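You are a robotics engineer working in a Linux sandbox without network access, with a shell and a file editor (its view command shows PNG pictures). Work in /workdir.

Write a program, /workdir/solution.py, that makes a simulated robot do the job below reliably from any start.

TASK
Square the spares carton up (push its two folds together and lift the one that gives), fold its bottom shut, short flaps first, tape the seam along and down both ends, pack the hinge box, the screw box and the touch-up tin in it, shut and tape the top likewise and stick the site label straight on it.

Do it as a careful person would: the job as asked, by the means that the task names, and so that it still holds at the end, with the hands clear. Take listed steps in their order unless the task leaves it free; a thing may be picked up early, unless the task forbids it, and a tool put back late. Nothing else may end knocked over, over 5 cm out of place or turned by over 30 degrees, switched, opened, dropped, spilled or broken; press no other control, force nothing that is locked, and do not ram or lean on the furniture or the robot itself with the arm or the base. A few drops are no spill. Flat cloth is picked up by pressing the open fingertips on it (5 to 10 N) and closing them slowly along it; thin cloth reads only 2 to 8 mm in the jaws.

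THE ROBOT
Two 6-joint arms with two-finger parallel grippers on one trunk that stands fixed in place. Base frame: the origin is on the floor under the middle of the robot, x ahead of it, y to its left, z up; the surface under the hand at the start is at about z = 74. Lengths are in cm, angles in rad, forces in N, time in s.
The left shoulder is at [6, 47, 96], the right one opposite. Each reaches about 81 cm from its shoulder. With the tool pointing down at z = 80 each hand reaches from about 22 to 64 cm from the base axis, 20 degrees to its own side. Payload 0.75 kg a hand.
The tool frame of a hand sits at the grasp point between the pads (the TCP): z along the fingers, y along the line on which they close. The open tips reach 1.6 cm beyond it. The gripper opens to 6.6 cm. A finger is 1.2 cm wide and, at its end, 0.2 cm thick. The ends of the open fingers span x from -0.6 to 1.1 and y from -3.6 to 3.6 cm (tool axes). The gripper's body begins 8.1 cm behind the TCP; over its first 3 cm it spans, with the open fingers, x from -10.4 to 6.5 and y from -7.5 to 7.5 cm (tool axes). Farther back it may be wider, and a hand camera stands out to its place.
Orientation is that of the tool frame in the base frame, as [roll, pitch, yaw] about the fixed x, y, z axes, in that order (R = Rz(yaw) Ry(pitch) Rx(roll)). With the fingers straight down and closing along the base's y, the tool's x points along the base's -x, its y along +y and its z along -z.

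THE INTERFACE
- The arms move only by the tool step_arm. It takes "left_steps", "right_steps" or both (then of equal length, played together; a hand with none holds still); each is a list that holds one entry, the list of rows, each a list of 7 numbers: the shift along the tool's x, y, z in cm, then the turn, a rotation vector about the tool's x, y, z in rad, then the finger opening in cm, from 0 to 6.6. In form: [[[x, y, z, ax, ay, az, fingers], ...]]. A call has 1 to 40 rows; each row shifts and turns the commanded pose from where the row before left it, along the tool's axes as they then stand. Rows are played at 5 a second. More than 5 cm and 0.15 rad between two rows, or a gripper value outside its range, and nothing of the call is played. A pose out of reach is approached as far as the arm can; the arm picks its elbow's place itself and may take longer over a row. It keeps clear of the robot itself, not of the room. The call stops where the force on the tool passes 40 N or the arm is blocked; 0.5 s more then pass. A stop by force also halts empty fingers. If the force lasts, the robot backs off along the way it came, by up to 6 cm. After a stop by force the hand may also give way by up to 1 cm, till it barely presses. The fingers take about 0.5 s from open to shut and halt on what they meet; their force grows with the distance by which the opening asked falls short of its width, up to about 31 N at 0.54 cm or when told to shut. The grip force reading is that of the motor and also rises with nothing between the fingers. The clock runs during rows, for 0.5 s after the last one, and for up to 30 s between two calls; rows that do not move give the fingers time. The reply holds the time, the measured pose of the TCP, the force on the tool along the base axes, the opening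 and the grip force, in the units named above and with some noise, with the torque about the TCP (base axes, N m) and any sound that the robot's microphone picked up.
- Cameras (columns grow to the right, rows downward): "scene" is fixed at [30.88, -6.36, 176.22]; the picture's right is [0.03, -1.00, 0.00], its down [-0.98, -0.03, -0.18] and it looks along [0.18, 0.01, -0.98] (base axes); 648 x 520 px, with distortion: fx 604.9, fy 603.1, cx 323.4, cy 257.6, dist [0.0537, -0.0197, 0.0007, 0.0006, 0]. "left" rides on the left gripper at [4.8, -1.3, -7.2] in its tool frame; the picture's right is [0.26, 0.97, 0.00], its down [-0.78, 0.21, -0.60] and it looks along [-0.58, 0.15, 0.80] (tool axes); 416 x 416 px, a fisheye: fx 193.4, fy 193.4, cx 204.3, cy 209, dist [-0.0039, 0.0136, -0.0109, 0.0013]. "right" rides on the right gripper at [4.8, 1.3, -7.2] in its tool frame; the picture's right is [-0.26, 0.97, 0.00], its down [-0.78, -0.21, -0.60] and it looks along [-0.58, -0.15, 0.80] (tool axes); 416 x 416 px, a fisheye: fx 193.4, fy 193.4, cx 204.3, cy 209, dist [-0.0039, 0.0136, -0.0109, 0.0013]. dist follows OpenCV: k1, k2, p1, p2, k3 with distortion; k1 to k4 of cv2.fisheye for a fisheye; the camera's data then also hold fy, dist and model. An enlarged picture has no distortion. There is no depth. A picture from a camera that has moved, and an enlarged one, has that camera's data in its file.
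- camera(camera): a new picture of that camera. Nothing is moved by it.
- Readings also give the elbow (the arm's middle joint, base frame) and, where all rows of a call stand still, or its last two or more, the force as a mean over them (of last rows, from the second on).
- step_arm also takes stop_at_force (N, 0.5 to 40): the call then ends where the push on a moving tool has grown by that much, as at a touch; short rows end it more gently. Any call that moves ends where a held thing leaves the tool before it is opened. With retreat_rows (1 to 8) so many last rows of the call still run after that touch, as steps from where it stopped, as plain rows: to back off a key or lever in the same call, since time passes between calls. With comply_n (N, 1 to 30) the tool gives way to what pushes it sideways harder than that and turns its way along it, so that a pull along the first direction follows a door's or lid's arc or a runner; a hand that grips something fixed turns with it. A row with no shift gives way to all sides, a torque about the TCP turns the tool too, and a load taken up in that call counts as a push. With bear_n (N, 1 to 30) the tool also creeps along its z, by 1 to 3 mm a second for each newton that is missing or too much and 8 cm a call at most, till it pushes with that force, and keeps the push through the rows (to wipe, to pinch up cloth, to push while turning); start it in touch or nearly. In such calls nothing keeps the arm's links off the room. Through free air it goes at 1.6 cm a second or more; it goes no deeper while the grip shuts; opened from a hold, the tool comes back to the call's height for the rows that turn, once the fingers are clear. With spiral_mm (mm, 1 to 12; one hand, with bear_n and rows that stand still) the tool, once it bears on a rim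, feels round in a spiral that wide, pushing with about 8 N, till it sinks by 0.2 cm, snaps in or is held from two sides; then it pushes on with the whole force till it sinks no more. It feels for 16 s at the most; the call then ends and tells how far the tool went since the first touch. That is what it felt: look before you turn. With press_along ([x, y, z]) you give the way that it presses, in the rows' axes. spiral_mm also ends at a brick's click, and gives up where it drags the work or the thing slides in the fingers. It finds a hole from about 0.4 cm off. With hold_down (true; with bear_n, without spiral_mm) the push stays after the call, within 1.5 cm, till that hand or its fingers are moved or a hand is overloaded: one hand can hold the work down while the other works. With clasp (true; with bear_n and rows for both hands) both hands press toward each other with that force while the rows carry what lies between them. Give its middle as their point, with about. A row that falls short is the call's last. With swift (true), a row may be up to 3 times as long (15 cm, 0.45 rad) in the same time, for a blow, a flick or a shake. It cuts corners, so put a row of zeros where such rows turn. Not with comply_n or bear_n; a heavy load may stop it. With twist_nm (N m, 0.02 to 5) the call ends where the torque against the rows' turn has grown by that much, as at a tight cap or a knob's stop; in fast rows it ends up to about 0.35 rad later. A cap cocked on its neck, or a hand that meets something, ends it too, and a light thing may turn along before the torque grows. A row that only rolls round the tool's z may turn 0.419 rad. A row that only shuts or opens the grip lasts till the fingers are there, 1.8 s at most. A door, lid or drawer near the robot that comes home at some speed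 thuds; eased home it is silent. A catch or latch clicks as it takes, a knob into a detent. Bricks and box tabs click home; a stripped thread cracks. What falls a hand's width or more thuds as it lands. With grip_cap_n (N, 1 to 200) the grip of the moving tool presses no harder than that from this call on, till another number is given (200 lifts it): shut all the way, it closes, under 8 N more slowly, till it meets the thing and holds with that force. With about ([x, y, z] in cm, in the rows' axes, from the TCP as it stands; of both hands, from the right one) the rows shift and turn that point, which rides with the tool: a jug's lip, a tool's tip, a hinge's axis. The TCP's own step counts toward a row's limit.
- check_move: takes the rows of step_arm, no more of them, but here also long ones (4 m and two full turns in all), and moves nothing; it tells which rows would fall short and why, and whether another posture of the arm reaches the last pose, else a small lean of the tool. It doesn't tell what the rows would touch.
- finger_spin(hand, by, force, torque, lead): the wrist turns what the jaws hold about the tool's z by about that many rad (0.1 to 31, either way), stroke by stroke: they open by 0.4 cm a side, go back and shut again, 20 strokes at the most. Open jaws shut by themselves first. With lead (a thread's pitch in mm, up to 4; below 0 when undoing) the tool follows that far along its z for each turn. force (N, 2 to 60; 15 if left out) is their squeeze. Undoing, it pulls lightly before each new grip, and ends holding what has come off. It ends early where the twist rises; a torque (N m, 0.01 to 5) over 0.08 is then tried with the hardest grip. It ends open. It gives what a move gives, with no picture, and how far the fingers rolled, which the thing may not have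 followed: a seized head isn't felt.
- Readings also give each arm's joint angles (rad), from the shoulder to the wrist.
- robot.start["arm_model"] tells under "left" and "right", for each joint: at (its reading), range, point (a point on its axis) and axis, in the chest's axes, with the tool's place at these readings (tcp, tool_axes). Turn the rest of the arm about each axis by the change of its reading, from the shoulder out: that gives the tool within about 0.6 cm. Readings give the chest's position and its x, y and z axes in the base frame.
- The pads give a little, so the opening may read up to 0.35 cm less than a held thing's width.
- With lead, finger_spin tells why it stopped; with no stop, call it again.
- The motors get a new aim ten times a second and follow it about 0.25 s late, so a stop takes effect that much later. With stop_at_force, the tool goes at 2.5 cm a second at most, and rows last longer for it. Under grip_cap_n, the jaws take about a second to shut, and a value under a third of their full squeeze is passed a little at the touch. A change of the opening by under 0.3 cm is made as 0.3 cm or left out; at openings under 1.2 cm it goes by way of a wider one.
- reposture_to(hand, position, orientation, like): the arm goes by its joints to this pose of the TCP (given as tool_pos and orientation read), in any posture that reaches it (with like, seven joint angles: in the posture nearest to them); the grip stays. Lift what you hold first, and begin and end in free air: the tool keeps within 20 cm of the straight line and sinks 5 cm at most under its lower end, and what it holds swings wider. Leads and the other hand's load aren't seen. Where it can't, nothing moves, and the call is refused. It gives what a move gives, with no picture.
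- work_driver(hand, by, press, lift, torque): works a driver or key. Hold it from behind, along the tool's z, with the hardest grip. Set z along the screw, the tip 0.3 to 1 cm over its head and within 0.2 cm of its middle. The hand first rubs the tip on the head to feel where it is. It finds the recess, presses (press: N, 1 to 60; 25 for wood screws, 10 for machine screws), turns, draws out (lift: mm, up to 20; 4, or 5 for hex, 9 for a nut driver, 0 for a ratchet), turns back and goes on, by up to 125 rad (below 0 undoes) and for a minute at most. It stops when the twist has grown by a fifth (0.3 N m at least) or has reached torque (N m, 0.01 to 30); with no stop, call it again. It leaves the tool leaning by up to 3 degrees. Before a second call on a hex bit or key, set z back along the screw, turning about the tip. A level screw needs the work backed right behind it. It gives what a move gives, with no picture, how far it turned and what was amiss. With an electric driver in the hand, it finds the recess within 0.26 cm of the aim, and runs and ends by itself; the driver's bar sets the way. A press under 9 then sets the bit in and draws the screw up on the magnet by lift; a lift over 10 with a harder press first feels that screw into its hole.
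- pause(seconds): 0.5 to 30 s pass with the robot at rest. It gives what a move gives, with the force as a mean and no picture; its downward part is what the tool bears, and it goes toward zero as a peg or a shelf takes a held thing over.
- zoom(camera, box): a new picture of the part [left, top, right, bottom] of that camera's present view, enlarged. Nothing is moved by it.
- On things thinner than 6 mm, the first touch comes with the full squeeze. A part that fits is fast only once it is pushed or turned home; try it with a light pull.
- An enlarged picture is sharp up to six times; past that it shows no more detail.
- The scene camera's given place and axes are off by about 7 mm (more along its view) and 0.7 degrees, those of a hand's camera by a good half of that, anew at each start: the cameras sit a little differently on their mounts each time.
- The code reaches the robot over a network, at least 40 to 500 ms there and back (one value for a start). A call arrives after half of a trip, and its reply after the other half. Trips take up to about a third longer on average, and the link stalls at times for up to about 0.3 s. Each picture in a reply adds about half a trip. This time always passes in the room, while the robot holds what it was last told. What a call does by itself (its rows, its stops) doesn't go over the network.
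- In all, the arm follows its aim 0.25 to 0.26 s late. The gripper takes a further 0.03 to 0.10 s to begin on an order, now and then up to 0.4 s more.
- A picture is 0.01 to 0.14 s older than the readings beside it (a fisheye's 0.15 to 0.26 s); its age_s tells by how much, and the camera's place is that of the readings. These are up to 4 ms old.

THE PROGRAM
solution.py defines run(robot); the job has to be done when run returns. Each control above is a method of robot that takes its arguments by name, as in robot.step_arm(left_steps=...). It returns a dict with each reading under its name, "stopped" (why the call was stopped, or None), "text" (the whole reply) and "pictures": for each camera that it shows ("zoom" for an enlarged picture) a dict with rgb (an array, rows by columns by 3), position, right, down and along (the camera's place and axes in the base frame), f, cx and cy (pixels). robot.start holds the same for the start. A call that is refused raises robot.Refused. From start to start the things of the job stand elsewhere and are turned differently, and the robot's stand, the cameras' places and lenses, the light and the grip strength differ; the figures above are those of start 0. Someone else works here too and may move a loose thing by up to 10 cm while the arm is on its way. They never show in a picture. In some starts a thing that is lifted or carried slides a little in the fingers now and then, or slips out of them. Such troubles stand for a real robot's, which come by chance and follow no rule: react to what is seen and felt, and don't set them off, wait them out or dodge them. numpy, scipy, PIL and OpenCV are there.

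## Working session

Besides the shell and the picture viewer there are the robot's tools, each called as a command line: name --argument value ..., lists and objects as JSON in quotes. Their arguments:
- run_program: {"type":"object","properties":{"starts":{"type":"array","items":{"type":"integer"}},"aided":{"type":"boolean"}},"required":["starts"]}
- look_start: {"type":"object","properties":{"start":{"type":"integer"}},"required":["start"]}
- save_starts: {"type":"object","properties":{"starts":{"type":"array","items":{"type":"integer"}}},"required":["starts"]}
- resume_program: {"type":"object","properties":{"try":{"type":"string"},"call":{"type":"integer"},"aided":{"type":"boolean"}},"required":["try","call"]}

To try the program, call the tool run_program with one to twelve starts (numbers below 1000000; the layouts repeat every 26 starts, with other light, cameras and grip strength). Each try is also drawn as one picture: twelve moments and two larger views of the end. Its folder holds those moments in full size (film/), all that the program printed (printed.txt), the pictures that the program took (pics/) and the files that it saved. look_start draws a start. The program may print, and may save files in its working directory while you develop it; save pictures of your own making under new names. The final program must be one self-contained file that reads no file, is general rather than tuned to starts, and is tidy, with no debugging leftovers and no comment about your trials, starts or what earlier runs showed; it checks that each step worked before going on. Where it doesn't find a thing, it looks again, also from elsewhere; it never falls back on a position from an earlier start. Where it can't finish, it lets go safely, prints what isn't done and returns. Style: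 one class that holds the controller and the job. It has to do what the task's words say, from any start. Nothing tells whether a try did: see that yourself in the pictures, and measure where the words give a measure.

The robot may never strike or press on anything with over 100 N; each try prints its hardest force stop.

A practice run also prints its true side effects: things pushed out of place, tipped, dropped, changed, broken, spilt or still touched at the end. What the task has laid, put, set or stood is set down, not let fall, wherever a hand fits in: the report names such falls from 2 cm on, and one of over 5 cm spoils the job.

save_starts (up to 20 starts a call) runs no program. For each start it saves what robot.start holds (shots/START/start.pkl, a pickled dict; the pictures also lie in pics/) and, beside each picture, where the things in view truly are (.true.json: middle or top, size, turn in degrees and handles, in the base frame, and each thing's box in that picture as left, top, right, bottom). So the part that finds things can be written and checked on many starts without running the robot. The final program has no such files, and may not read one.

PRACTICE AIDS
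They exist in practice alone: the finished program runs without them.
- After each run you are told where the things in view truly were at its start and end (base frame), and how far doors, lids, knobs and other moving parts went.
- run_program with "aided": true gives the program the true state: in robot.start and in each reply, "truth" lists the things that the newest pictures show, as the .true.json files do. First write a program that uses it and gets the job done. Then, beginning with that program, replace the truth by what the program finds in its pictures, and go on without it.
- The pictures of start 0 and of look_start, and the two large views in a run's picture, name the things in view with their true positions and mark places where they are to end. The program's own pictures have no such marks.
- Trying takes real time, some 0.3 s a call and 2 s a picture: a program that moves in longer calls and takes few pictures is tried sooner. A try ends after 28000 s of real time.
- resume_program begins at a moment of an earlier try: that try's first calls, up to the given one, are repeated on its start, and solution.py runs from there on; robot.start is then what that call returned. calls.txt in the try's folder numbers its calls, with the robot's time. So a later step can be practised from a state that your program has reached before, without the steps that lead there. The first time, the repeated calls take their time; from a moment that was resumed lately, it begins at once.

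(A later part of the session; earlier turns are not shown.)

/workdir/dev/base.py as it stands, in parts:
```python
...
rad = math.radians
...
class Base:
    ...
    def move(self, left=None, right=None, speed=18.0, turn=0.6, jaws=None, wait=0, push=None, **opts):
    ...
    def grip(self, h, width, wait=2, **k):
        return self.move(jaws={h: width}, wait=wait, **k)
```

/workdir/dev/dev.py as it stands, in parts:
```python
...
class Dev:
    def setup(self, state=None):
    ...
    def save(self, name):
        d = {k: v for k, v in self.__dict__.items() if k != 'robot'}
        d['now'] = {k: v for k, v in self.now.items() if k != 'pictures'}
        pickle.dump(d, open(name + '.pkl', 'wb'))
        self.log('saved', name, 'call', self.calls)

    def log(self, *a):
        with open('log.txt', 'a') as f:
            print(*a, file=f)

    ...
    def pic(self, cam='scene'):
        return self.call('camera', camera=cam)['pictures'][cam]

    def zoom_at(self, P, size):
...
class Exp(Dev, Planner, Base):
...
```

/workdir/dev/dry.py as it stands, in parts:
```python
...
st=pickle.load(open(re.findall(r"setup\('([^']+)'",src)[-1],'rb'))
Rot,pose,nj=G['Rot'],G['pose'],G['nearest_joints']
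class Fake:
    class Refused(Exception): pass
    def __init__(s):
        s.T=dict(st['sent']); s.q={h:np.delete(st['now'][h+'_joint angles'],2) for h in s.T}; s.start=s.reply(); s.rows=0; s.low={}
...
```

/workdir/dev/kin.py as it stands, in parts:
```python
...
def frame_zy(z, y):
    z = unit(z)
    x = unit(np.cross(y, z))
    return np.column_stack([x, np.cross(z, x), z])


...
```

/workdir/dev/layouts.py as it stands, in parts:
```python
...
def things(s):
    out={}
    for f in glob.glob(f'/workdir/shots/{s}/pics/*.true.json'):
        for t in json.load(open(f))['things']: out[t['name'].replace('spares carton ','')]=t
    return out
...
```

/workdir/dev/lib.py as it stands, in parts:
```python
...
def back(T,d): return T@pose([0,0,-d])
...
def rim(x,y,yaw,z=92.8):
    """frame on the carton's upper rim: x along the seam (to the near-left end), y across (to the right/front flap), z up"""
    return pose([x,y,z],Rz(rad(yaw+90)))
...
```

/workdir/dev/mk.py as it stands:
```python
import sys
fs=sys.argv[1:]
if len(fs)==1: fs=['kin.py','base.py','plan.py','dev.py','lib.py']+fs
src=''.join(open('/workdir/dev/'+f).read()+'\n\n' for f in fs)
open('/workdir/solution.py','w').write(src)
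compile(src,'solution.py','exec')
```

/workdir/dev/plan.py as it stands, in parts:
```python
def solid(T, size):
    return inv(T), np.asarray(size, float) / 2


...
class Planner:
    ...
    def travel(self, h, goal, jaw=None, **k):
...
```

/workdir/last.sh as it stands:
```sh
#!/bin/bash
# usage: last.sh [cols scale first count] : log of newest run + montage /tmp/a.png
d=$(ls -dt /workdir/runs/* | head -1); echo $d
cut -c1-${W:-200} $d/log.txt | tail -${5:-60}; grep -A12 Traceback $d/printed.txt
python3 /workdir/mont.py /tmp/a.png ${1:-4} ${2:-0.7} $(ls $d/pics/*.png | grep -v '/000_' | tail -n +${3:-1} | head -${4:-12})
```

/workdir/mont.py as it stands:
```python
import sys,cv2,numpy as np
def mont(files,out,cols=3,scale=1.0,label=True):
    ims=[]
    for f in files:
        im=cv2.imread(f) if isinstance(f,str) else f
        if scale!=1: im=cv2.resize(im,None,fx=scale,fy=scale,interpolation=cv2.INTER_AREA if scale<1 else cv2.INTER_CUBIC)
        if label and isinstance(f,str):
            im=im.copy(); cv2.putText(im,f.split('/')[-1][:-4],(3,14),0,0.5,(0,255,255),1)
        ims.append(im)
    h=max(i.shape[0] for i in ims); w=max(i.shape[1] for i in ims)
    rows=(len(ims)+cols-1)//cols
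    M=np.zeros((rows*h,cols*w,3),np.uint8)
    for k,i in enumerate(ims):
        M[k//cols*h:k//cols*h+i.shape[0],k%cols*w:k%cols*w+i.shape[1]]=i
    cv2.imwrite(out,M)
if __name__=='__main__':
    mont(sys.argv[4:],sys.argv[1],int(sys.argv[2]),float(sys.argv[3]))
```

View /tmp/a.png

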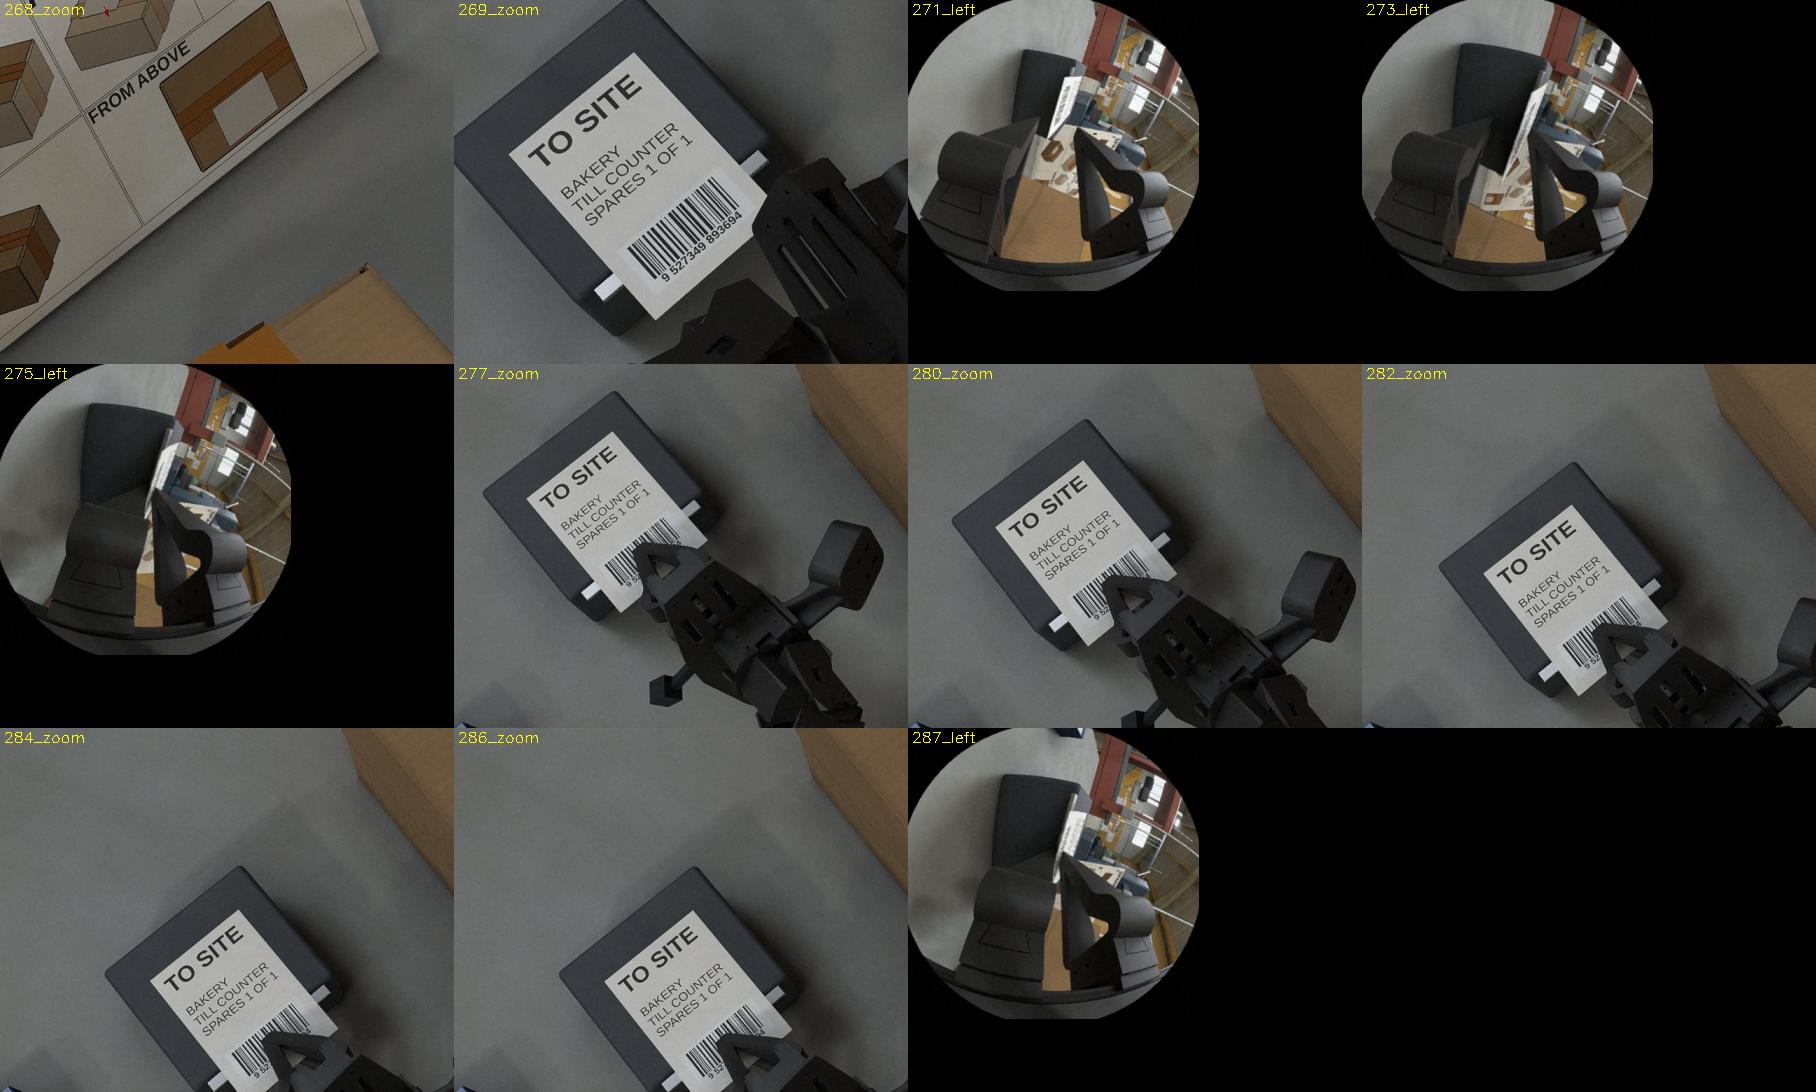

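```bash
cd /workdir; python3 - <<'E'
import cv2,numpy as np
d='runs/055_start26/pics/'
a=cv2.imread(d+'269_zoom.png'); b=cv2.imread(d+'273_left.png'); c=cv2.imread(d+'275_left.png'); e=cv2.imread(d+'271_left.png');l=cv2.imread(d+'268_zoom.png')
def crop(i,x,y,s): return cv2.resize(i[y:y+s,x:x+s],(520,520),interpolation=cv2.INTER_CUBIC)
g=lambda i:(255*(i/255.)**0.6).astype(np.uint8)
top=np.hstack([g(a),g(l)]); bot=np.hstack([g(crop(e,140,60,170)),g(crop(b,140,70,200)),g(crop(c,140,70,200))])
W=max(top.shape[1],bot.shape[1]); 
pad=lambda i:np.pad(i,((0,0),(0,W-i.shape[1]),(0,0)))
cv2.imwrite('/tmp/a.png',np.vstack([pad(top),pad(bot)]))
E
cat dev/lib.py dev/base.py dev/dev.py
```

```text
def tilted(h, p, tilt, close):
    """tool pointing down, leaning `tilt` away from the shoulder; jaws close along heading `close`"""
    d=np.r_[(np.asarray(p)-shoulder(h))[:2],0]; d=unit(d)
    return frame_zy(-Z*math.cos(tilt)+d*math.sin(tilt), Rz(close)@X)
def frame_of(b):
    t=b.things['inside']; th=rad(t['yaw']+90)
    u,v=Rz(th)@X,Rz(th)@Y
    O=np.array(t['top'])+4.5*u; O[2]=74
    return O,u,v
ROLLER=np.array([14.3,-4.8,0.2])
def gun_at(p,a,d):
    """gun pose with the roller centre at p, handle at angle a from the travel direction d"""
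    return tip_pose(p,frame_zx(-np.cross(d,Z),-(math.cos(a)*d+math.sin(a)*Z)),ROLLER)
def clasp_pose(h,C,u,v,rho,half,t=30,flip=False):
    m=SIDE[h]; s=math.cos(rho)*Z+math.sin(rho)*u; t=rad(t)
    z=-m*v*math.cos(t)-s*math.sin(t)
    R=frame_zx(z,-s if flip else s)
    return tip_pose(C+m*half*v,R,(-0.6 if flip else 0.6,0,1.6))
def flap_grip(h,C,p,w,g,s=6.0,end=-1):
    """hand pose pinching a short flap; C = carton frame (x=u,y=v,z=w, origin in the middle); g = flap angle inward"""
    m=SIDE[h]; g=rad(g); p=rad(p)
    out=end*X*math.cos(g)-m*Y*math.sin(g); n=m*Y*math.cos(g)+end*X*math.sin(g)
    P=end*4.7*X+m*12*Y+s*out+0.2*n+w*Z
    return C@pose(P,frame_zx(-out*math.cos(p)-Z*math.sin(p),-Z))
def wall_frame(h,O,u,v,phi):
    f=rad(phi); up=-math.cos(f)*v+math.sin(f)*Z; n=np.cross(up,u)
    return pose(O+SIDE[h]*12*(v-n)+0.4*Z+8.5*up,np.column_stack([u,n,up]))
def stand(x,y,yaw,z=87.7): return pose([x,y,z],Rz(rad(yaw))@Ry(rad(90)))
def path(*ks): return {h:[k[h] for k in ks] for h in ks[0]}
def back(T,d): return T@pose([0,0,-d])
def flap_push(h,C,g,r=6.0,lean=20,w=0,end=-1,m=None,yawh=0,off=0.4):
    """fingertips on the outside of a short flap at angle g"""
    m=SIDE[h] if m is None else m; g=rad(g); l=rad(lean)
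    out=end*X*math.cos(g)-m*Y*math.sin(g); n=m*Y*math.cos(g)+end*X*math.sin(g)
    P=end*4.7*X+m*12*Y+r*out+off*n+w*Z
    return C@tip_pose(P,frame_zx(-end*X*math.cos(l)-m*Y*math.sin(l),m*Y),(0,0,1.6))
def long_axes(m,g,end=-1):
    g=rad(g); out=end*X*math.cos(g)-m*Z*math.sin(g); n=m*Z*math.cos(g)+end*X*math.sin(g)
    return end*5.1*X+m*8.5*Z,out,n
def long_grip(C,m,lean,along,xs,g=0,s=6.5,end=-1):
    H,out,n=long_axes(m,g,end); l=rad(lean)
    return C@pose(H+s*out+0.2*n+along*Y,frame_zx(-out*math.cos(l)-Y*math.sin(l),xs*Y))
def long_push(C,m,g,along,lean=40,r=6.5,end=-1,off=0.4):
    H,out,n=long_axes(m,g,end); l=rad(lean)
    return C@tip_pose(H+r*out+off*n+along*Y,frame_zx(-end*X*math.cos(l)-m*Z*math.sin(l),m*Z),(0.6*min(1,max(-1,(g-90+lean)/20)),0,1.6))
def rim(x,y,yaw,z=92.8):
    """frame on the carton's upper rim: x along the seam (to the near-left end), y across (to the right/front flap), z up"""
    return pose([x,y,z],Rz(rad(yaw+90)))
def straddle(K,e,c,z,roll,p=30,jaw=6.6):
    """lower fingertip at (e,-c,z); the other finger is on the +c (left) side, raised by roll"""
    p,r=rad(p),rad(roll); zt=-X*math.cos(p)-Z*math.sin(p); up=Z*math.cos(p)-X*math.sin(p); k=-Y*math.cos(r)+up*math.sin(r)
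    R=frame_zx(zt,-up*math.cos(r)-Y*math.sin(r))
    return K@tip_pose(np.array([e,-c,z])+k*(jaw/2+0.15),R,(0.6,0,1.6))
def presser(K,e,c,z,lean=15):
    l=rad(lean); return K@tip_pose([e,-c,z],frame_zx(-Z*math.cos(l)-Y*math.sin(l),-Y),(-0.6,0,1.6))
def folder(K,m,g,e,lean=45,r=6.5,swing=0):
    """fingertips outside the long flap on side m (+1 left) at angle g"""
    g,l=rad(g),rad(lean); s=-m*Y
    P=e*X+8.5*s+r*(Z*math.cos(g)-s*math.sin(g))+0.4*(s*math.cos(g)+Z*math.sin(g))
    return K@tip_pose(P,Rz(m*rad(swing))@frame_zx(-Z*math.cos(l)-s*math.sin(l),s),(0.6*min(1,max(-1,(g-math.pi/2+l)/0.35)),0,1.6))
def end_pinch(K,m,g,e=9.5,r=6.3,p=25,up=1):
    """pinch of the long flap on side m (+1 left) from the near end"""
    g,p=rad(g),rad(p); s=-m*Y; U=Z*math.cos(g)-s*math.sin(g)
    return K@pose(e*X+8.7*s+r*U,frame_zx(-X*math.cos(p)-U*math.sin(p),-up*U))
def wedge(K,c,z,lean=0,side=1):
    l=rad(lean); return K@tip_pose([0,-c,z],frame_zx(-Z*math.cos(l)-Y*math.sin(l),side*Y))
HG=pose([-5.1,1.4,3.3],Ry(rad(39))@DOWN.T)
def taper(K,e,z,a,c=0):
    return gun_at(app(K,[e,-c,z]),rad(a),K[:3,0])@inv(HG)
def take_gun(b):
    G=pose([50.9,-53.3,76.9],Rz(rad(5)))
    T=pose(app(G,[-5.2,-0.9,-0.3]),G[:3,:3]@DOWN)
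    b.travel('right',shifted(T,10*Z),5.5)
    b.move(right=T,speed=8)
    b.grip('right',0,grip_cap_n=200)
    b.move(right=shifted(T,15*Z),speed=8)
    b.solids.pop('gun')
    P=np.array([[3.7,1.3,0,6.2],[14.3,-4.8,0,3],[10.5,-2,0,3.5],[-12,-0.9,0,2]])
    b.load['right']=np.column_stack([app(HG,P[:,:3]),P[:,3]])
def holder(K,g,e=4,jaw=0,r=6.3,roll=0,p=45):
    """left fingertip on the outside of the left long flap, hand from the near end"""
    g=rad(g); c=8.7-r*math.sin(g)+0.3*math.cos(g); z=r*math.cos(g)+0.3*math.sin(g)
    return straddle(K,e,c-(jaw+0.3)*math.cos(rad(roll)),z-(jaw+0.3)*math.sin(rad(roll))*math.cos(rad(p)),roll,p,jaw)
def true_rim(b):
    t=b.things['inside']; return rim(t['top'][0],t['top'][1],t['yaw']+90,92.7)
def gunlog(b,K,tag):
    P=app(inv(K)@b.tool('right')@HG,ROLLER); F=K[:3,:3].T@b.force('right')
    b.log(f'[{b.calls}] {tag} roller e,c,z {P[0]:.1f} {-P[1]:.1f} {P[2]:.1f}  F {F.round(0)}')
def HGrev(th,gx=-3.4):
    R=Ry(rad(-th))@np.column_stack([X,-Y,-Z])
    return pose(-R@np.array([gx,-0.9,-0.6]),R)
def rows_of(Ts):
    out=[]
    for A,B in zip(Ts,Ts[1:]):
        D=inv(A)@B; out.append([*map(float,D[:3,3]),*map(float,rotvec(D[:3,:3])),3.0])
    return out
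H0=HGrev(0)
def taper0(K,e,z,a,c=0): return gun_at(app(K,[e,-c,z]),rad(a),K[:3,0])@inv(H0)
def hold_gun(b):
    b.solids.pop('gun',None)
    P=np.array([[3.7,1.3,0,6.2],[14.3,-4.8,0,3],[10.5,-2,0,3.5],[-12,-0.9,0,2]])
    b.load['right']=np.column_stack([app(H0,P[:,:3]),P[:,3]]); b.point['right']=app(H0,ROLLER); b.weight['right']=(3.5,app(H0,[2,0,0]))
def gunlog0(b,K,tag,truth=False):
    G=inv(K)@b.tool('right')@H0; P=app(G,ROLLER); F=K[:3,:3].T@b.force('right')
    s=f"[{b.calls}] {tag} roller e,c,z {P[0]:.1f} {-P[1]:.1f} {P[2]:.1f}  F {F.round(0)} w{b.now['right_gripper_width']}"
    if truth:
        g=b.things['red tape gun']; A=app(inv(K)@G@inv(G),g['centre']); A=app(inv(G)@inv(K),g['centre']); B=app(inv(G)@inv(K),g['handles'][0])
        s+=f" in gun frame: centre {A.round(1)} handle {B.round(1)} age {b.calls-g['call']}"
    b.log(s)
def clasper(h,B,rho,t,gap=0.0,xs=1):
    """B: box frame at the pivot (x along seam, y to the right, z up at the start); rho: roll about y; t: tilt of the hand toward box +z"""
    s=-SIDE[h]*Y; t=rad(t)
    R=frame_zx(-s*math.cos(t)-Z*math.sin(t),xs*Z)
    return B@pose([0,0,0],Ry(rad(rho)))@tip_pose(s*(8.9+gap+0.6*abs(math.sin(t))),R)
def drop_gun(b):
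    b.load['right']=np.zeros((0,4)); b.point['right']=np.array([0,0,1.6]); b.weight['right']=(0.0,np.zeros(3))
import cv2
HANDS = ('left', 'right')
rad = math.radians
LAG_UP = np.array([3, 8, 7, 5, 5, 6]) / 1000
LAG_DOWN = np.array([3, 6, 10, 5, 5, 6]) / 1000
STIFF = np.array([72.0, 320.0, 260.0, 75.0, 100.0, 12.0])


class Failed(Exception):
    pass


def blend(A, B, t):
    R = A[:3, :3] @ Rot.from_rotvec(rotvec(A[:3, :3].T @ B[:3, :3]) * t).as_matrix()
    return pose(A[:3, 3] + t * (B[:3, 3] - A[:3, 3]), R)


def apart(A, B):
    return float(np.linalg.norm(B[:3, 3] - A[:3, 3])), float(np.linalg.norm(rotvec(A[:3, :3].T @ B[:3, :3])))


def shifted(T, d):
    return pose(T[:3, 3] + d, T[:3, :3])


def tip_pose(tip, R, off=(0, 0, 1.6)):
    return pose(np.asarray(tip, float) - R @ np.array(off, float), R)


def nearest_joints(hand, T, near):
    options, spare = ik(hand, T)
    for q in options:
        q[[3, 5]] += 2 * math.pi * np.round((near - q)[[3, 5]] / (2 * math.pi))
    return min(options, key=lambda q: np.abs(q - near).sum()), spare


def give(hand, q, force, point):
    """How far the joints yield when this point of the hand exerts this force (both in tool axes)."""
    if not force.any():
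        return np.zeros(6)
    T = fk(hand, q)
    tip = app(T, point)
    lever = np.array([app(fk(hand, q + d), point) - tip for d in np.eye(6) * 1e-4]) * 100
    return lever @ (T[:3, :3] @ force) / STIFF


class Base:
    def __init__(self, robot):
        self.robot = robot
        self.now = robot.start
        self.dq = {h: np.zeros(6) for h in HANDS}
        self.jaw = {h: 6.6 for h in HANDS}
        self.lag = {h: np.zeros(6) for h in HANDS}
        self.push = {h: np.zeros(3) for h in HANDS}
        self.load = {h: np.zeros((0, 4)) for h in HANDS}
        self.point = {h: np.array([0, 0, 1.6]) for h in HANDS}
        self.weight = {h: (0.0, np.zeros(3)) for h in HANDS}
        self.sent, self.q, self.solids = {}, {}, {}

    def begin(self):
        for h in HANDS:
            self.sent[h] = pose(self.read(h)[:3, 3], frame_zy(-Z, Y))
            self.q[h] = self.joints(h)

    def call(self, name, **k):
        r = getattr(self.robot, name)(**k)
        if 'left_tool_pos' in r:
            self.now = r
        return r

    def read(self, h):
        return pose(self.now[h + '_tool_pos'], Rot.from_euler('xyz', self.now[h + '_orientation']).as_matrix())

    def motors(self, h):
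        rough = np.delete(self.now[h + '_joint angles'], 2)
        return nearest_joints(h, self.read(h), rough)[0] if abs(rough[4]) > 0.1 and rough[2] > 0.3 else rough

    def joints(self, h):
        return self.motors(h) + self.dq[h]

    def tool(self, h):
        return fk(h, self.joints(h))

    def aim(self, h):
        return fk(h, self.q[h])

    def force(self, h):
        return np.array(self.now[h + '_force'])

    def allowed(self, h, q, margin=0.03):
        m = q - self.dq[h]
        return bool(np.all(m > LIMITS[:, 0] + margin) and np.all(m < LIMITS[:, 1] - margin))

    def solve(self, h, T, near):
        q, spare = nearest_joints(h, T, near)
        if spare < 0.3 or not self.allowed(h, q):
            raise Failed(f'the {h} hand cannot reach {T[:3, 3].round(1)} (joints {q.round(2)}, spare {spare:.1f})')
        return q

    def plan(self, keys, pushes, speed, turn):
        """Joint paths through key poses (straight lines) or key joint sets, one entry a row, for both hands in step."""
        paths = {h: [np.r_[self.q[h], self.push[h]]] for h in keys}
        for i in range(max(len(k) for k in keys.values())):
            goals = {h: k[min(i, len(k) - 1)] for h, k in keys.items()}
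            n = 1
            while True:
                part, worst = {}, 0.0
                for h, goal in goals.items():
                    q0, f0 = paths[h][-1][:6], paths[h][-1][6:]
                    qs, A = [q0], fk(h, q0)
                    for j in range(1, n + 1):
                        qs.append(q0 + (goal - q0) * j / n if goal.ndim == 1 else self.solve(h, blend(A, goal, j / n), qs[-1]))
                    f1 = fk(h, qs[-1])[:3, :3].T @ pushes[h][min(i, len(pushes[h]) - 1)] if h in pushes else f0
                    part[h] = [np.r_[qs[j], f0 + (f1 - f0) * j / n] for j in range(1, n + 1)]
                    worst = max(worst, np.linalg.norm(f1 - f0) / n / 2.5)
                    for a, b in zip(qs, qs[1:]):
                        d, r = apart(fk(h, a), fk(h, b))
                        worst = max(worst, d / min(speed / 5, 3.8), r / min(turn / 5, 0.115), np.abs(b - a).max() / 0.2)
                if worst <= 1.001:
                    break
                if n > 300:
                    raise Failed('a path runs through a singular posture')
                n = max(n + 1, math.ceil(n * worst))
            for h in keys:
                paths[h] += part[h]
        return paths

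    def order(self, h, row, step):
        """The pose to ask for so that the arm comes to rest at the row's true joint angles with the row's push."""
        q = row[:6]
        self.lag[h] = np.clip(self.lag[h] + step[:6] / 0.003, -1, 1)
        down = LAG_DOWN.copy()
        down[1] += 0.028 * max(0.0, math.sin(q[1] + CRANK + 0.1))
        weight, middle = self.weight[h]
        bend = give(h, q, row[6:], self.point[h]) + give(h, q, weight * fk(h, q)[2, :3], middle)
        return fk(h, q - self.dq[h] + bend + self.lag[h] * np.where(self.lag[h] > 0, LAG_UP, down))

    def move(self, left=None, right=None, speed=18.0, turn=0.6, jaws=None, wait=0, push=None, **opts):
        keys = {h: ([k] if isinstance(k, np.ndarray) else list(k)) for h, k in zip(HANDS, (left, right)) if k is not None}
        pushes = {h: np.atleast_2d(f).astype(float) for h, f in (push or {}).items()}
        for h in [*(jaws or {}), *pushes]:
            keys.setdefault(h, [self.q[h]])
        paths = self.plan(keys, pushes, speed, turn)
        self.jaw.update(jaws or {})
        for p in paths.values():
            p += [p[-1]] * wait
        total = len(next(iter(paths.values()))) - 1
        for first in range(0, total, 40):
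            last = min(total, first + 40)
            args, orders = {}, {}
            for h, p in paths.items():
                orders[h] = [self.sent[h]] + [self.order(h, p[i + 1], p[i + 1] - p[i]) for i in range(first, last)]
                rows = []
                for i in range(1, len(orders[h])):
                    d, r = apart(orders[h][i - 1], orders[h][i])
                    orders[h][i] = blend(orders[h][i - 1], orders[h][i], 1 / max(1, d / 4.95, r / 0.149))
                    D = inv(orders[h][i - 1]) @ orders[h][i]
                    rows.append([*map(float, D[:3, 3]), *map(float, rotvec(D[:3, :3])), float(self.jaw[h])])
                args[h + '_steps'] = [rows]
            r = self.call('step_arm', **args, **opts)
            if 'out of reach' in r['text']:
                raise Failed('fell short')
            if r['stopped']:
                self.resync(r['stopped'], orders)
                return r['stopped']
            for h, p in paths.items():
                self.sent[h], self.q[h], self.push[h] = orders[h][-1], p[last][:6], p[last][6:]
        return None

    def resync(self, why, orders):
        for h in HANDS:
            M = self.read(h)
            if 'now the measured one' in why:
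                self.sent[h] = M
            elif h in orders:
                fine = [blend(A, B, t) for A, B in zip(orders[h], orders[h][1:]) for t in np.linspace(0, 1, 11)]
                self.sent[h] = min(fine, key=lambda T: np.dot(apart(T, M), (1, 3)))
            else:
                continue
            self.q[h], self.push[h] = self.joints(h), np.zeros(3)

    def goto(self, h, T, **k):
        return self.move(**{h: T}, **k)

    def posture(self, h, T, flip=False):
        options, spare = ik(h, T)
        q = options[int(flip)]
        if spare < 0.3 or not self.allowed(h, q):
            raise Failed(f'the {h} hand cannot take {T[:3, 3].round(1)} (joints {q.round(2)}, spare {spare:.1f})')
        return q

    def grip(self, h, width, wait=2, **k):
        return self.move(jaws={h: width}, wait=wait, **k)
import pickle, json, os, time
np.set_printoptions(precision=2, suppress=True, linewidth=200)


def clean(pic):
    return {k: v for k, v in pic.items() if k != 'rgb'}


class Dev:
    def setup(self, state=None):
        self.calls = 0
        self.things = {}
        if state:
            self.__dict__.update(pickle.load(open(state, 'rb')))
        else:
            self.scene0 = clean(self.robot.start['pictures']['scene'])
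            self.note(self.robot.start)
        return self

    def save(self, name):
        d = {k: v for k, v in self.__dict__.items() if k != 'robot'}
        d['now'] = {k: v for k, v in self.now.items() if k != 'pictures'}
        pickle.dump(d, open(name + '.pkl', 'wb'))
        self.log('saved', name, 'call', self.calls)

    def log(self, *a):
        with open('log.txt', 'a') as f:
            print(*a, file=f)

    def note(self, r):
        for t in r.get('truth', []):
            self.things[t['name'].replace('spares carton ', '')] = dict(t, call=self.calls)

    def call(self, name, **k):
        r = super().call(name, **k)
        self.calls += 1
        self.note(r)
        if name in ('camera', 'zoom'):
            for cam, p in r['pictures'].items():
                os.makedirs('dump', exist_ok=True)
                pickle.dump(dict(pic=p, cam=cam, src=k['camera'], now={a: v for a, v in self.now.items() if a != 'pictures'}, things=self.things, dq=self.dq),
                            open(f'dump/{self.calls:04d}_{cam}.pkl', 'wb'))
        else:
            extra = [l for l in r['text'].split('\n') if not l.startswith(('left_', 'right_', 'time', 'chest', 'left joints', 'right joints', 'stops so far'))]
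            if extra:
                self.log('  NOTE', self.calls, ' | '.join(extra)[:260])
        return r

    def pic(self, cam='scene'):
        return self.call('camera', camera=cam)['pictures'][cam]

    def zoom_at(self, P, size):
        p = self.scene0
        d = np.asarray(P, float) - p['position']
        z = d @ p['along']
        u, v = p['cx'] + p['f'] * (d @ p['right']) / z, p['cy'] + p['f'] * (d @ p['down']) / z
        r = size / 2 * p['f'] / z
        box = [max(0, u - r * 1.24), max(0, v - r), min(647, u + r * 1.24), min(519, v + r)]
        return self.call('zoom', camera='scene', box=[int(b) for b in box])['pictures']['zoom']

    def st(self, tag, hands='lr'):
        out = [f'[{self.calls}] {tag}']
        for h in HANDS:
            if h[0] in hands:
                M = self.tool(h)
                out.append(f"{h[0].upper()} p{M[:3, 3].round(1)} e{(M[:3, 3] - self.aim(h)[:3, 3]).round(1)} F{self.force(h).round(0)} w{self.now[h + '_gripper_width']}")
        self.log(*out); self.tight('')

    def angles(self, extra=()):
        ab = lambda n: ''.join(w[0] for w in n.split())
        new = {n: t for n, t in self.things.items() if t['call'] == self.calls}
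        s = ' '.join(f"{ab(n)}={t['now']:.1f}" for n, t in sorted(new.items(), key=lambda x: x[0].split()[::-1]) if 'now' in t)
        for n, t in new.items():
            if n in ('spares carton', 'inside') + tuple(extra) or 'tape' in n and 'gun' not in n:
                s += f" | {n} {t.get('centre', t.get('top'))} y{t.get('yaw')} t{t.get('tilt')}"
        self.log('     ', s)


class Exp(Dev, Planner, Base):
    def room26(self):
        self.solids.update(feeder=solid(pose([62, 13, 78]), [15, 12, 8]), leaflet=solid(pose([85, -10, 90]), [30, 50, 32]),
                           gun=solid(pose([50.9, -53.3, 77], Rz(rad(5))), [31, 13, 6]), goods=solid(pose([46, 38, 76]), [28, 12, 4]))

    def tight(self, tag):
        names = ['arm'] + list({**FIXED, **self.solids})
        for h, o in (HANDS, HANDS[::-1]):
            g = self.gaps(self.balls(h, self.q[h]), self.balls(o, self.q[o]))
            t = {n: round(float(x), 1) for n, x in zip(names, g) if x < 2 and n != 'carton'}
            if t: self.log('  tight', tag, h, t)


DQ26 = {'right': np.radians([-1.66, -.11, .08, 4.9, -.76, -.33]), 'left': np.radians([-.39, -.4, -.2, 1.42, 1.3, 2.61])}
DOWN = frame_zy(-Z, Y)
```

View /tmp/a.png

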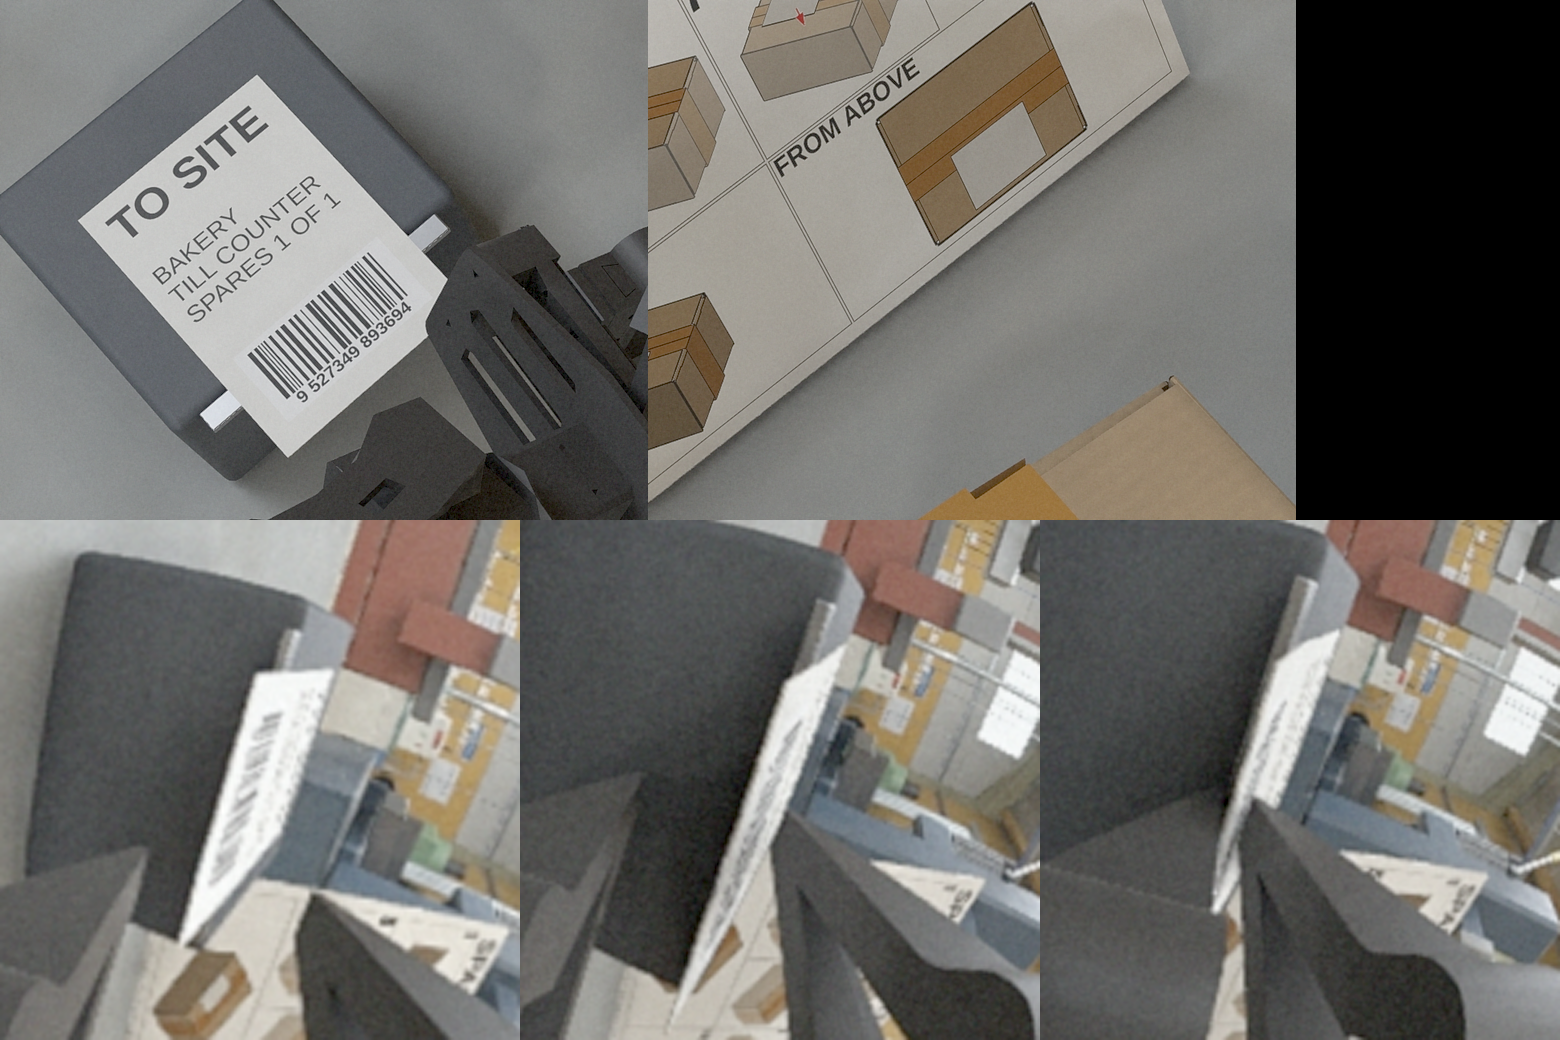

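```bash
cd /workdir/dev; cat > e42.py <<'E'
def run(robot):
    b=Exp(robot).setup('/workdir/runs/053_start26/f2.pkl')
    def grab(x,z=81.5,p=20): return pose([x,13,z],frame_zy(X*math.cos(rad(p))-Z*math.sin(rad(p)),Z))
    b.solids['carton']=solid(rim(44.7,-10.5,84,83.4),[24.8,17.8,19])
    b.travel('left',back(grab(54.8,82.0),7),3)
    b.move(left=grab(54.8,82.0),speed=5); b.st('at','l'); b.pic('left')
    b.grip('left',0,3); b.st('shut','l'); b.pic('left'); b.save('l0')
    if b.now['left_gripper_width']>0.4: return
    for d,z in ((2,0.3),(5,0.5),(9,1),(13,2),(13,14)):
        b.move(left=grab(54.8-d,82.0+z),speed=5); b.st(f'pull {d}','l'); b.zoom_at([54,13,82],26); b.log(b.things['site label'],b.things['label feeder'])
        if d==13: b.pic('left')
    b.save('l1')
E
python3 mk.py e42.py; python3 dry.py; tail -5 /tmp/dry/log.txt
```

```text
dry ok, least spare/limit/j5 {'left': array([12.96,  0.38,  0.82])}
  tight  left {'feeder': -1.4}
  NOTE 219 
[219] shut L p[55.  12.9 81.8] e[ 0.2 -0.1 -0.2] F[ 6. -5. -4.] w5.5
  tight  left {'feeder': -1.1}
saved l0 call 220
```

resume_program --try "053_start26" --call 215 --aided true

```text
start 26: the program ran to its end; ended at 366 s after 17 calls; force stops 0; side effects: site label is still touched; picture: runs/056_start26/film.png
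truly, at the start (base frame, cm): spares carton middle [50.0, -11.5, 74.2], turned -90.0 degrees; hinge box middle [45.9, 22.0, 75.8], turned -91.0 degrees; spares carton inside top [45.5, -11.5, 82.8], turned -90.0 degrees; screw box middle [46.3, 9.3, 75.9], turned -115.0 degrees; touch-up tin middle [33.6, 8.6, 76.0], turned -113.0 degrees; site label middle [60.5, 13.0, 81.5], turned -90.0 degrees; spares carton back bottom flap middle [40.6, -28.5, 75.2], turned to 0.0 degrees (shut 90.0, open 0.0); spares carton back wall middle [50.0, -28.5, 75.2], turned to 178.0 degrees (shut 90.0, open 0.0); spares carton front bottom flap middle [40.6, -11.5, 74.2], turned to 0.0 degrees (shut 90.0, open 0.0); spares carton left bottom flap middle [41.0, -8.0, 74.9], turned to 0.0 degrees (shut 90.0, open 0.0); spares carton left wall middle [50.0, -8.0, 74.9], turned to 2.0 degrees (shut 90.0, open 0.0); spares carton back top flap middle [59.4, -28.5, 75.2], turned to 0.0 degrees (shut 90.0, open 0.0); spares carton front top flap middle [59.4, -11.5, 74.2], turned to 0.0 degrees (shut 90.0, open 0.0); spares carton left top flap middle [59.0, -8.0, 74.9], turned to 0.0 degrees (shut 90.0, open 0.0); label feeder middle [63.1, 13.0, 77.7], turned -90.0 degrees; red tape gun middle [50.9, -53.3, 76.9], turned 5.0 degrees
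truly, at the end (base frame, cm): spares carton middle [43.9, -19.1, 87.6], turned -6.0 degrees; hinge box middle [53.9, 36.2, 75.8], turned -90.0 degrees; spares carton inside top [44.8, -10.5, 92.1], turned -6.0 degrees; screw box middle [43.2, 39.1, 75.9], turned -115.0 degrees; site label middle [46.6, 13.0, 93.0], turned -90.0 degrees; spares carton front bottom flap middle [44.4, -14.8, 92.7], turned to 90.2 degrees (shut 90.0, open 0.0); spares carton front top flap middle [43.9, -19.0, 78.3], turned to 1.1 degrees (shut 90.0, open 0.0); spares carton left bottom flap middle [37.3, -9.8, 92.3], turned to 90.0 degrees (shut 90.0, open 0.0); spares carton left wall middle [33.0, -9.2, 87.6], turned to 87.8 degrees (shut 90.0, open 0.0); spares carton back wall middle [46.3, -1.9, 87.6], turned to 92.2 degrees (shut 90.0, open 0.0); spares carton left top flap middle [33.5, -9.3, 78.7], turned to 5.9 degrees (shut 90.0, open 0.0); spares carton right bottom flap middle [53.0, -11.2, 92.3], turned to 90.0 degrees (shut 90.0, open 0.0); spares carton back bottom flap middle [45.9, -6.2, 92.7], turned to 90.3 degrees (shut 90.0, open 0.0); spares carton right wall middle [57.3, -11.7, 87.6], turned to 87.8 degrees (shut 90.0, open 0.0); spares carton back top flap middle [46.3, -1.9, 78.3], turned to 0.6 degrees (shut 90.0, open 0.0); label feeder middle [63.1, 13.0, 77.7], turned -90.0 degrees
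truly, parts that move: spares carton back bottom flap turns from 90 (shut) to 0 (open) degrees: 0 at the start, 0 to 90.3 on the way, 90.3 at the end; spares carton back wall turns from 90 (shut) to 0 (open) degrees: 178 at the start, 92.2 to 178 on the way, 92.2 at the end; spares carton front bottom flap turns from 90 (shut) to 0 (open) degrees: 0 at the start, 0 to 90.2 on the way, 90.2 at the end; spares carton left bottom flap turns from 90 (shut) to 0 (open) degrees: 0 at the start, 0 to 90 on the way, 90 at the end; spares carton left wall turns from 90 (shut) to 0 (open) degrees: 2 at the start, 2 to 87.8 on the way, 87.8 at the end; spares carton back top flap turns from 90 (shut) to 0 (open) degrees: 0 at the start, 0 to 0.6 on the way, 0.6 at the end; spares carton front top flap turns from 90 (shut) to 0 (open) degrees: 0 at the start, 0 to 1.1 on the way, 1.1 at the end; spares carton left top flap turns from 90 (shut) to 0 (open) degrees: 0 at the start, 0 to 5.9 on the way, 5.9 at the end
```

```bash
cd /workdir; W=330 ./last.sh 4 0.7 0 12
```

```text
/workdir/runs/056_start26
[217] at L p[54.6 12.8 81.9] e[-0.2 -0.2 -0.1] F[-4.  4.  2.] w2.99
  tight  left {'feeder': -1.4}
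[219] shut L p[54.8 12.7 82.6] e[ 0.  -0.3  0.6] F[-9.  6.  9.] w0.22
  tight  left {'feeder': -1.1}
saved l0 call 220
[221] pull 2 L p[52.5 12.7 82.7] e[-0.3 -0.3  0.4] F[ 4. -4. -5.] w0.0
  tight  left {'feeder': 0.0}
{'name': 'site label', 'centre': [57.9, 13.0, 82.7], 'size': [7.6, 11.4, 0.0], 'yaw': -90.0, 'tilt': 28, 'foot_top_z': [81.0, 84.5], 'call': 222} {'name': 'label feeder', 'centre': [63.1, 13.0, 77.7], 'size': [12.0, 11.8, 7.5], 'yaw': -90.0, 'tilt': 0, 'foot_top_z': [74.0, 81.5], 'call': 222}
[223] pull 5 L p[49.7 12.9 82.8] e[-0.1 -0.1  0.3] F[ 4. -4. -6.] w0.0
{'name': 'site label', 'centre': [55.4, 13.2, 81.8], 'size': [7.6, 11.4, 0.0], 'yaw': -90.0, 'tilt': 6, 'foot_top_z': [81.0, 82.5], 'call': 224} {'name': 'label feeder', 'centre': [63.1, 13.0, 77.7], 'size': [12.0, 11.8, 7.5], 'yaw': -90.0, 'tilt': 0, 'foot_top_z': [74.0, 81.5], 'call': 224}
[225] pull 9 L p[45.6 12.9 83.4] e[-0.2 -0.1  0.4] F[ 3. -5. -5.] w0.0
{'name': 'site label', 'centre': [50.2, 13.2, 79.8], 'size': [7.6, 11.4, 0.0], 'yaw': -90.0, 'tilt': 42, 'foot_top_z': [76.4, 83.2], 'call': 226} {'name': 'label feeder', 'centre': [63.1, 13.0, 77.7], 'size': [12.0, 11.8, 7.5], 'yaw': -90.0, 'tilt': 0, 'foot_top_z': [74.0, 81.5], 'call': 226}
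[227] pull 13 L p[41.7 12.9 84.4] e[-0.1 -0.1  0.4] F[ 3. -5. -4.] w0.0
{'name': 'site label', 'centre': [46.6, 13.3, 81.3], 'size': [7.6, 11.4, 0.0], 'yaw': -90.0, 'tilt': 35, 'foot_top_z': [78.3, 84.3], 'call': 228} {'name': 'label feeder', 'centre': [63.1, 13.0, 77.7], 'size': [12.0, 11.8, 7.5], 'yaw': -90.0, 'tilt': 0, 'foot_top_z': [74.0, 81.5], 'call': 228}
[230] pull 13 L p[41.5 12.7 96.2] e[-0.3 -0.3  0.2] F[ 0. -1. -4.] w0.0
{'name': 'site label', 'centre': [46.6, 13.1, 93.0], 'size': [7.6, 11.4, 0.0], 'yaw': -90.0, 'tilt': 35, 'foot_top_z': [89.9, 96.0], 'call': 231} {'name': 'label feeder', 'centre': [63.1, 13.0, 77.7], 'size': [12.0, 11.8, 7.5], 'yaw': -90.0, 'tilt': 0, 'foot_top_z': [74.0, 81.5], 'call': 231}
saved l1 call 232
```

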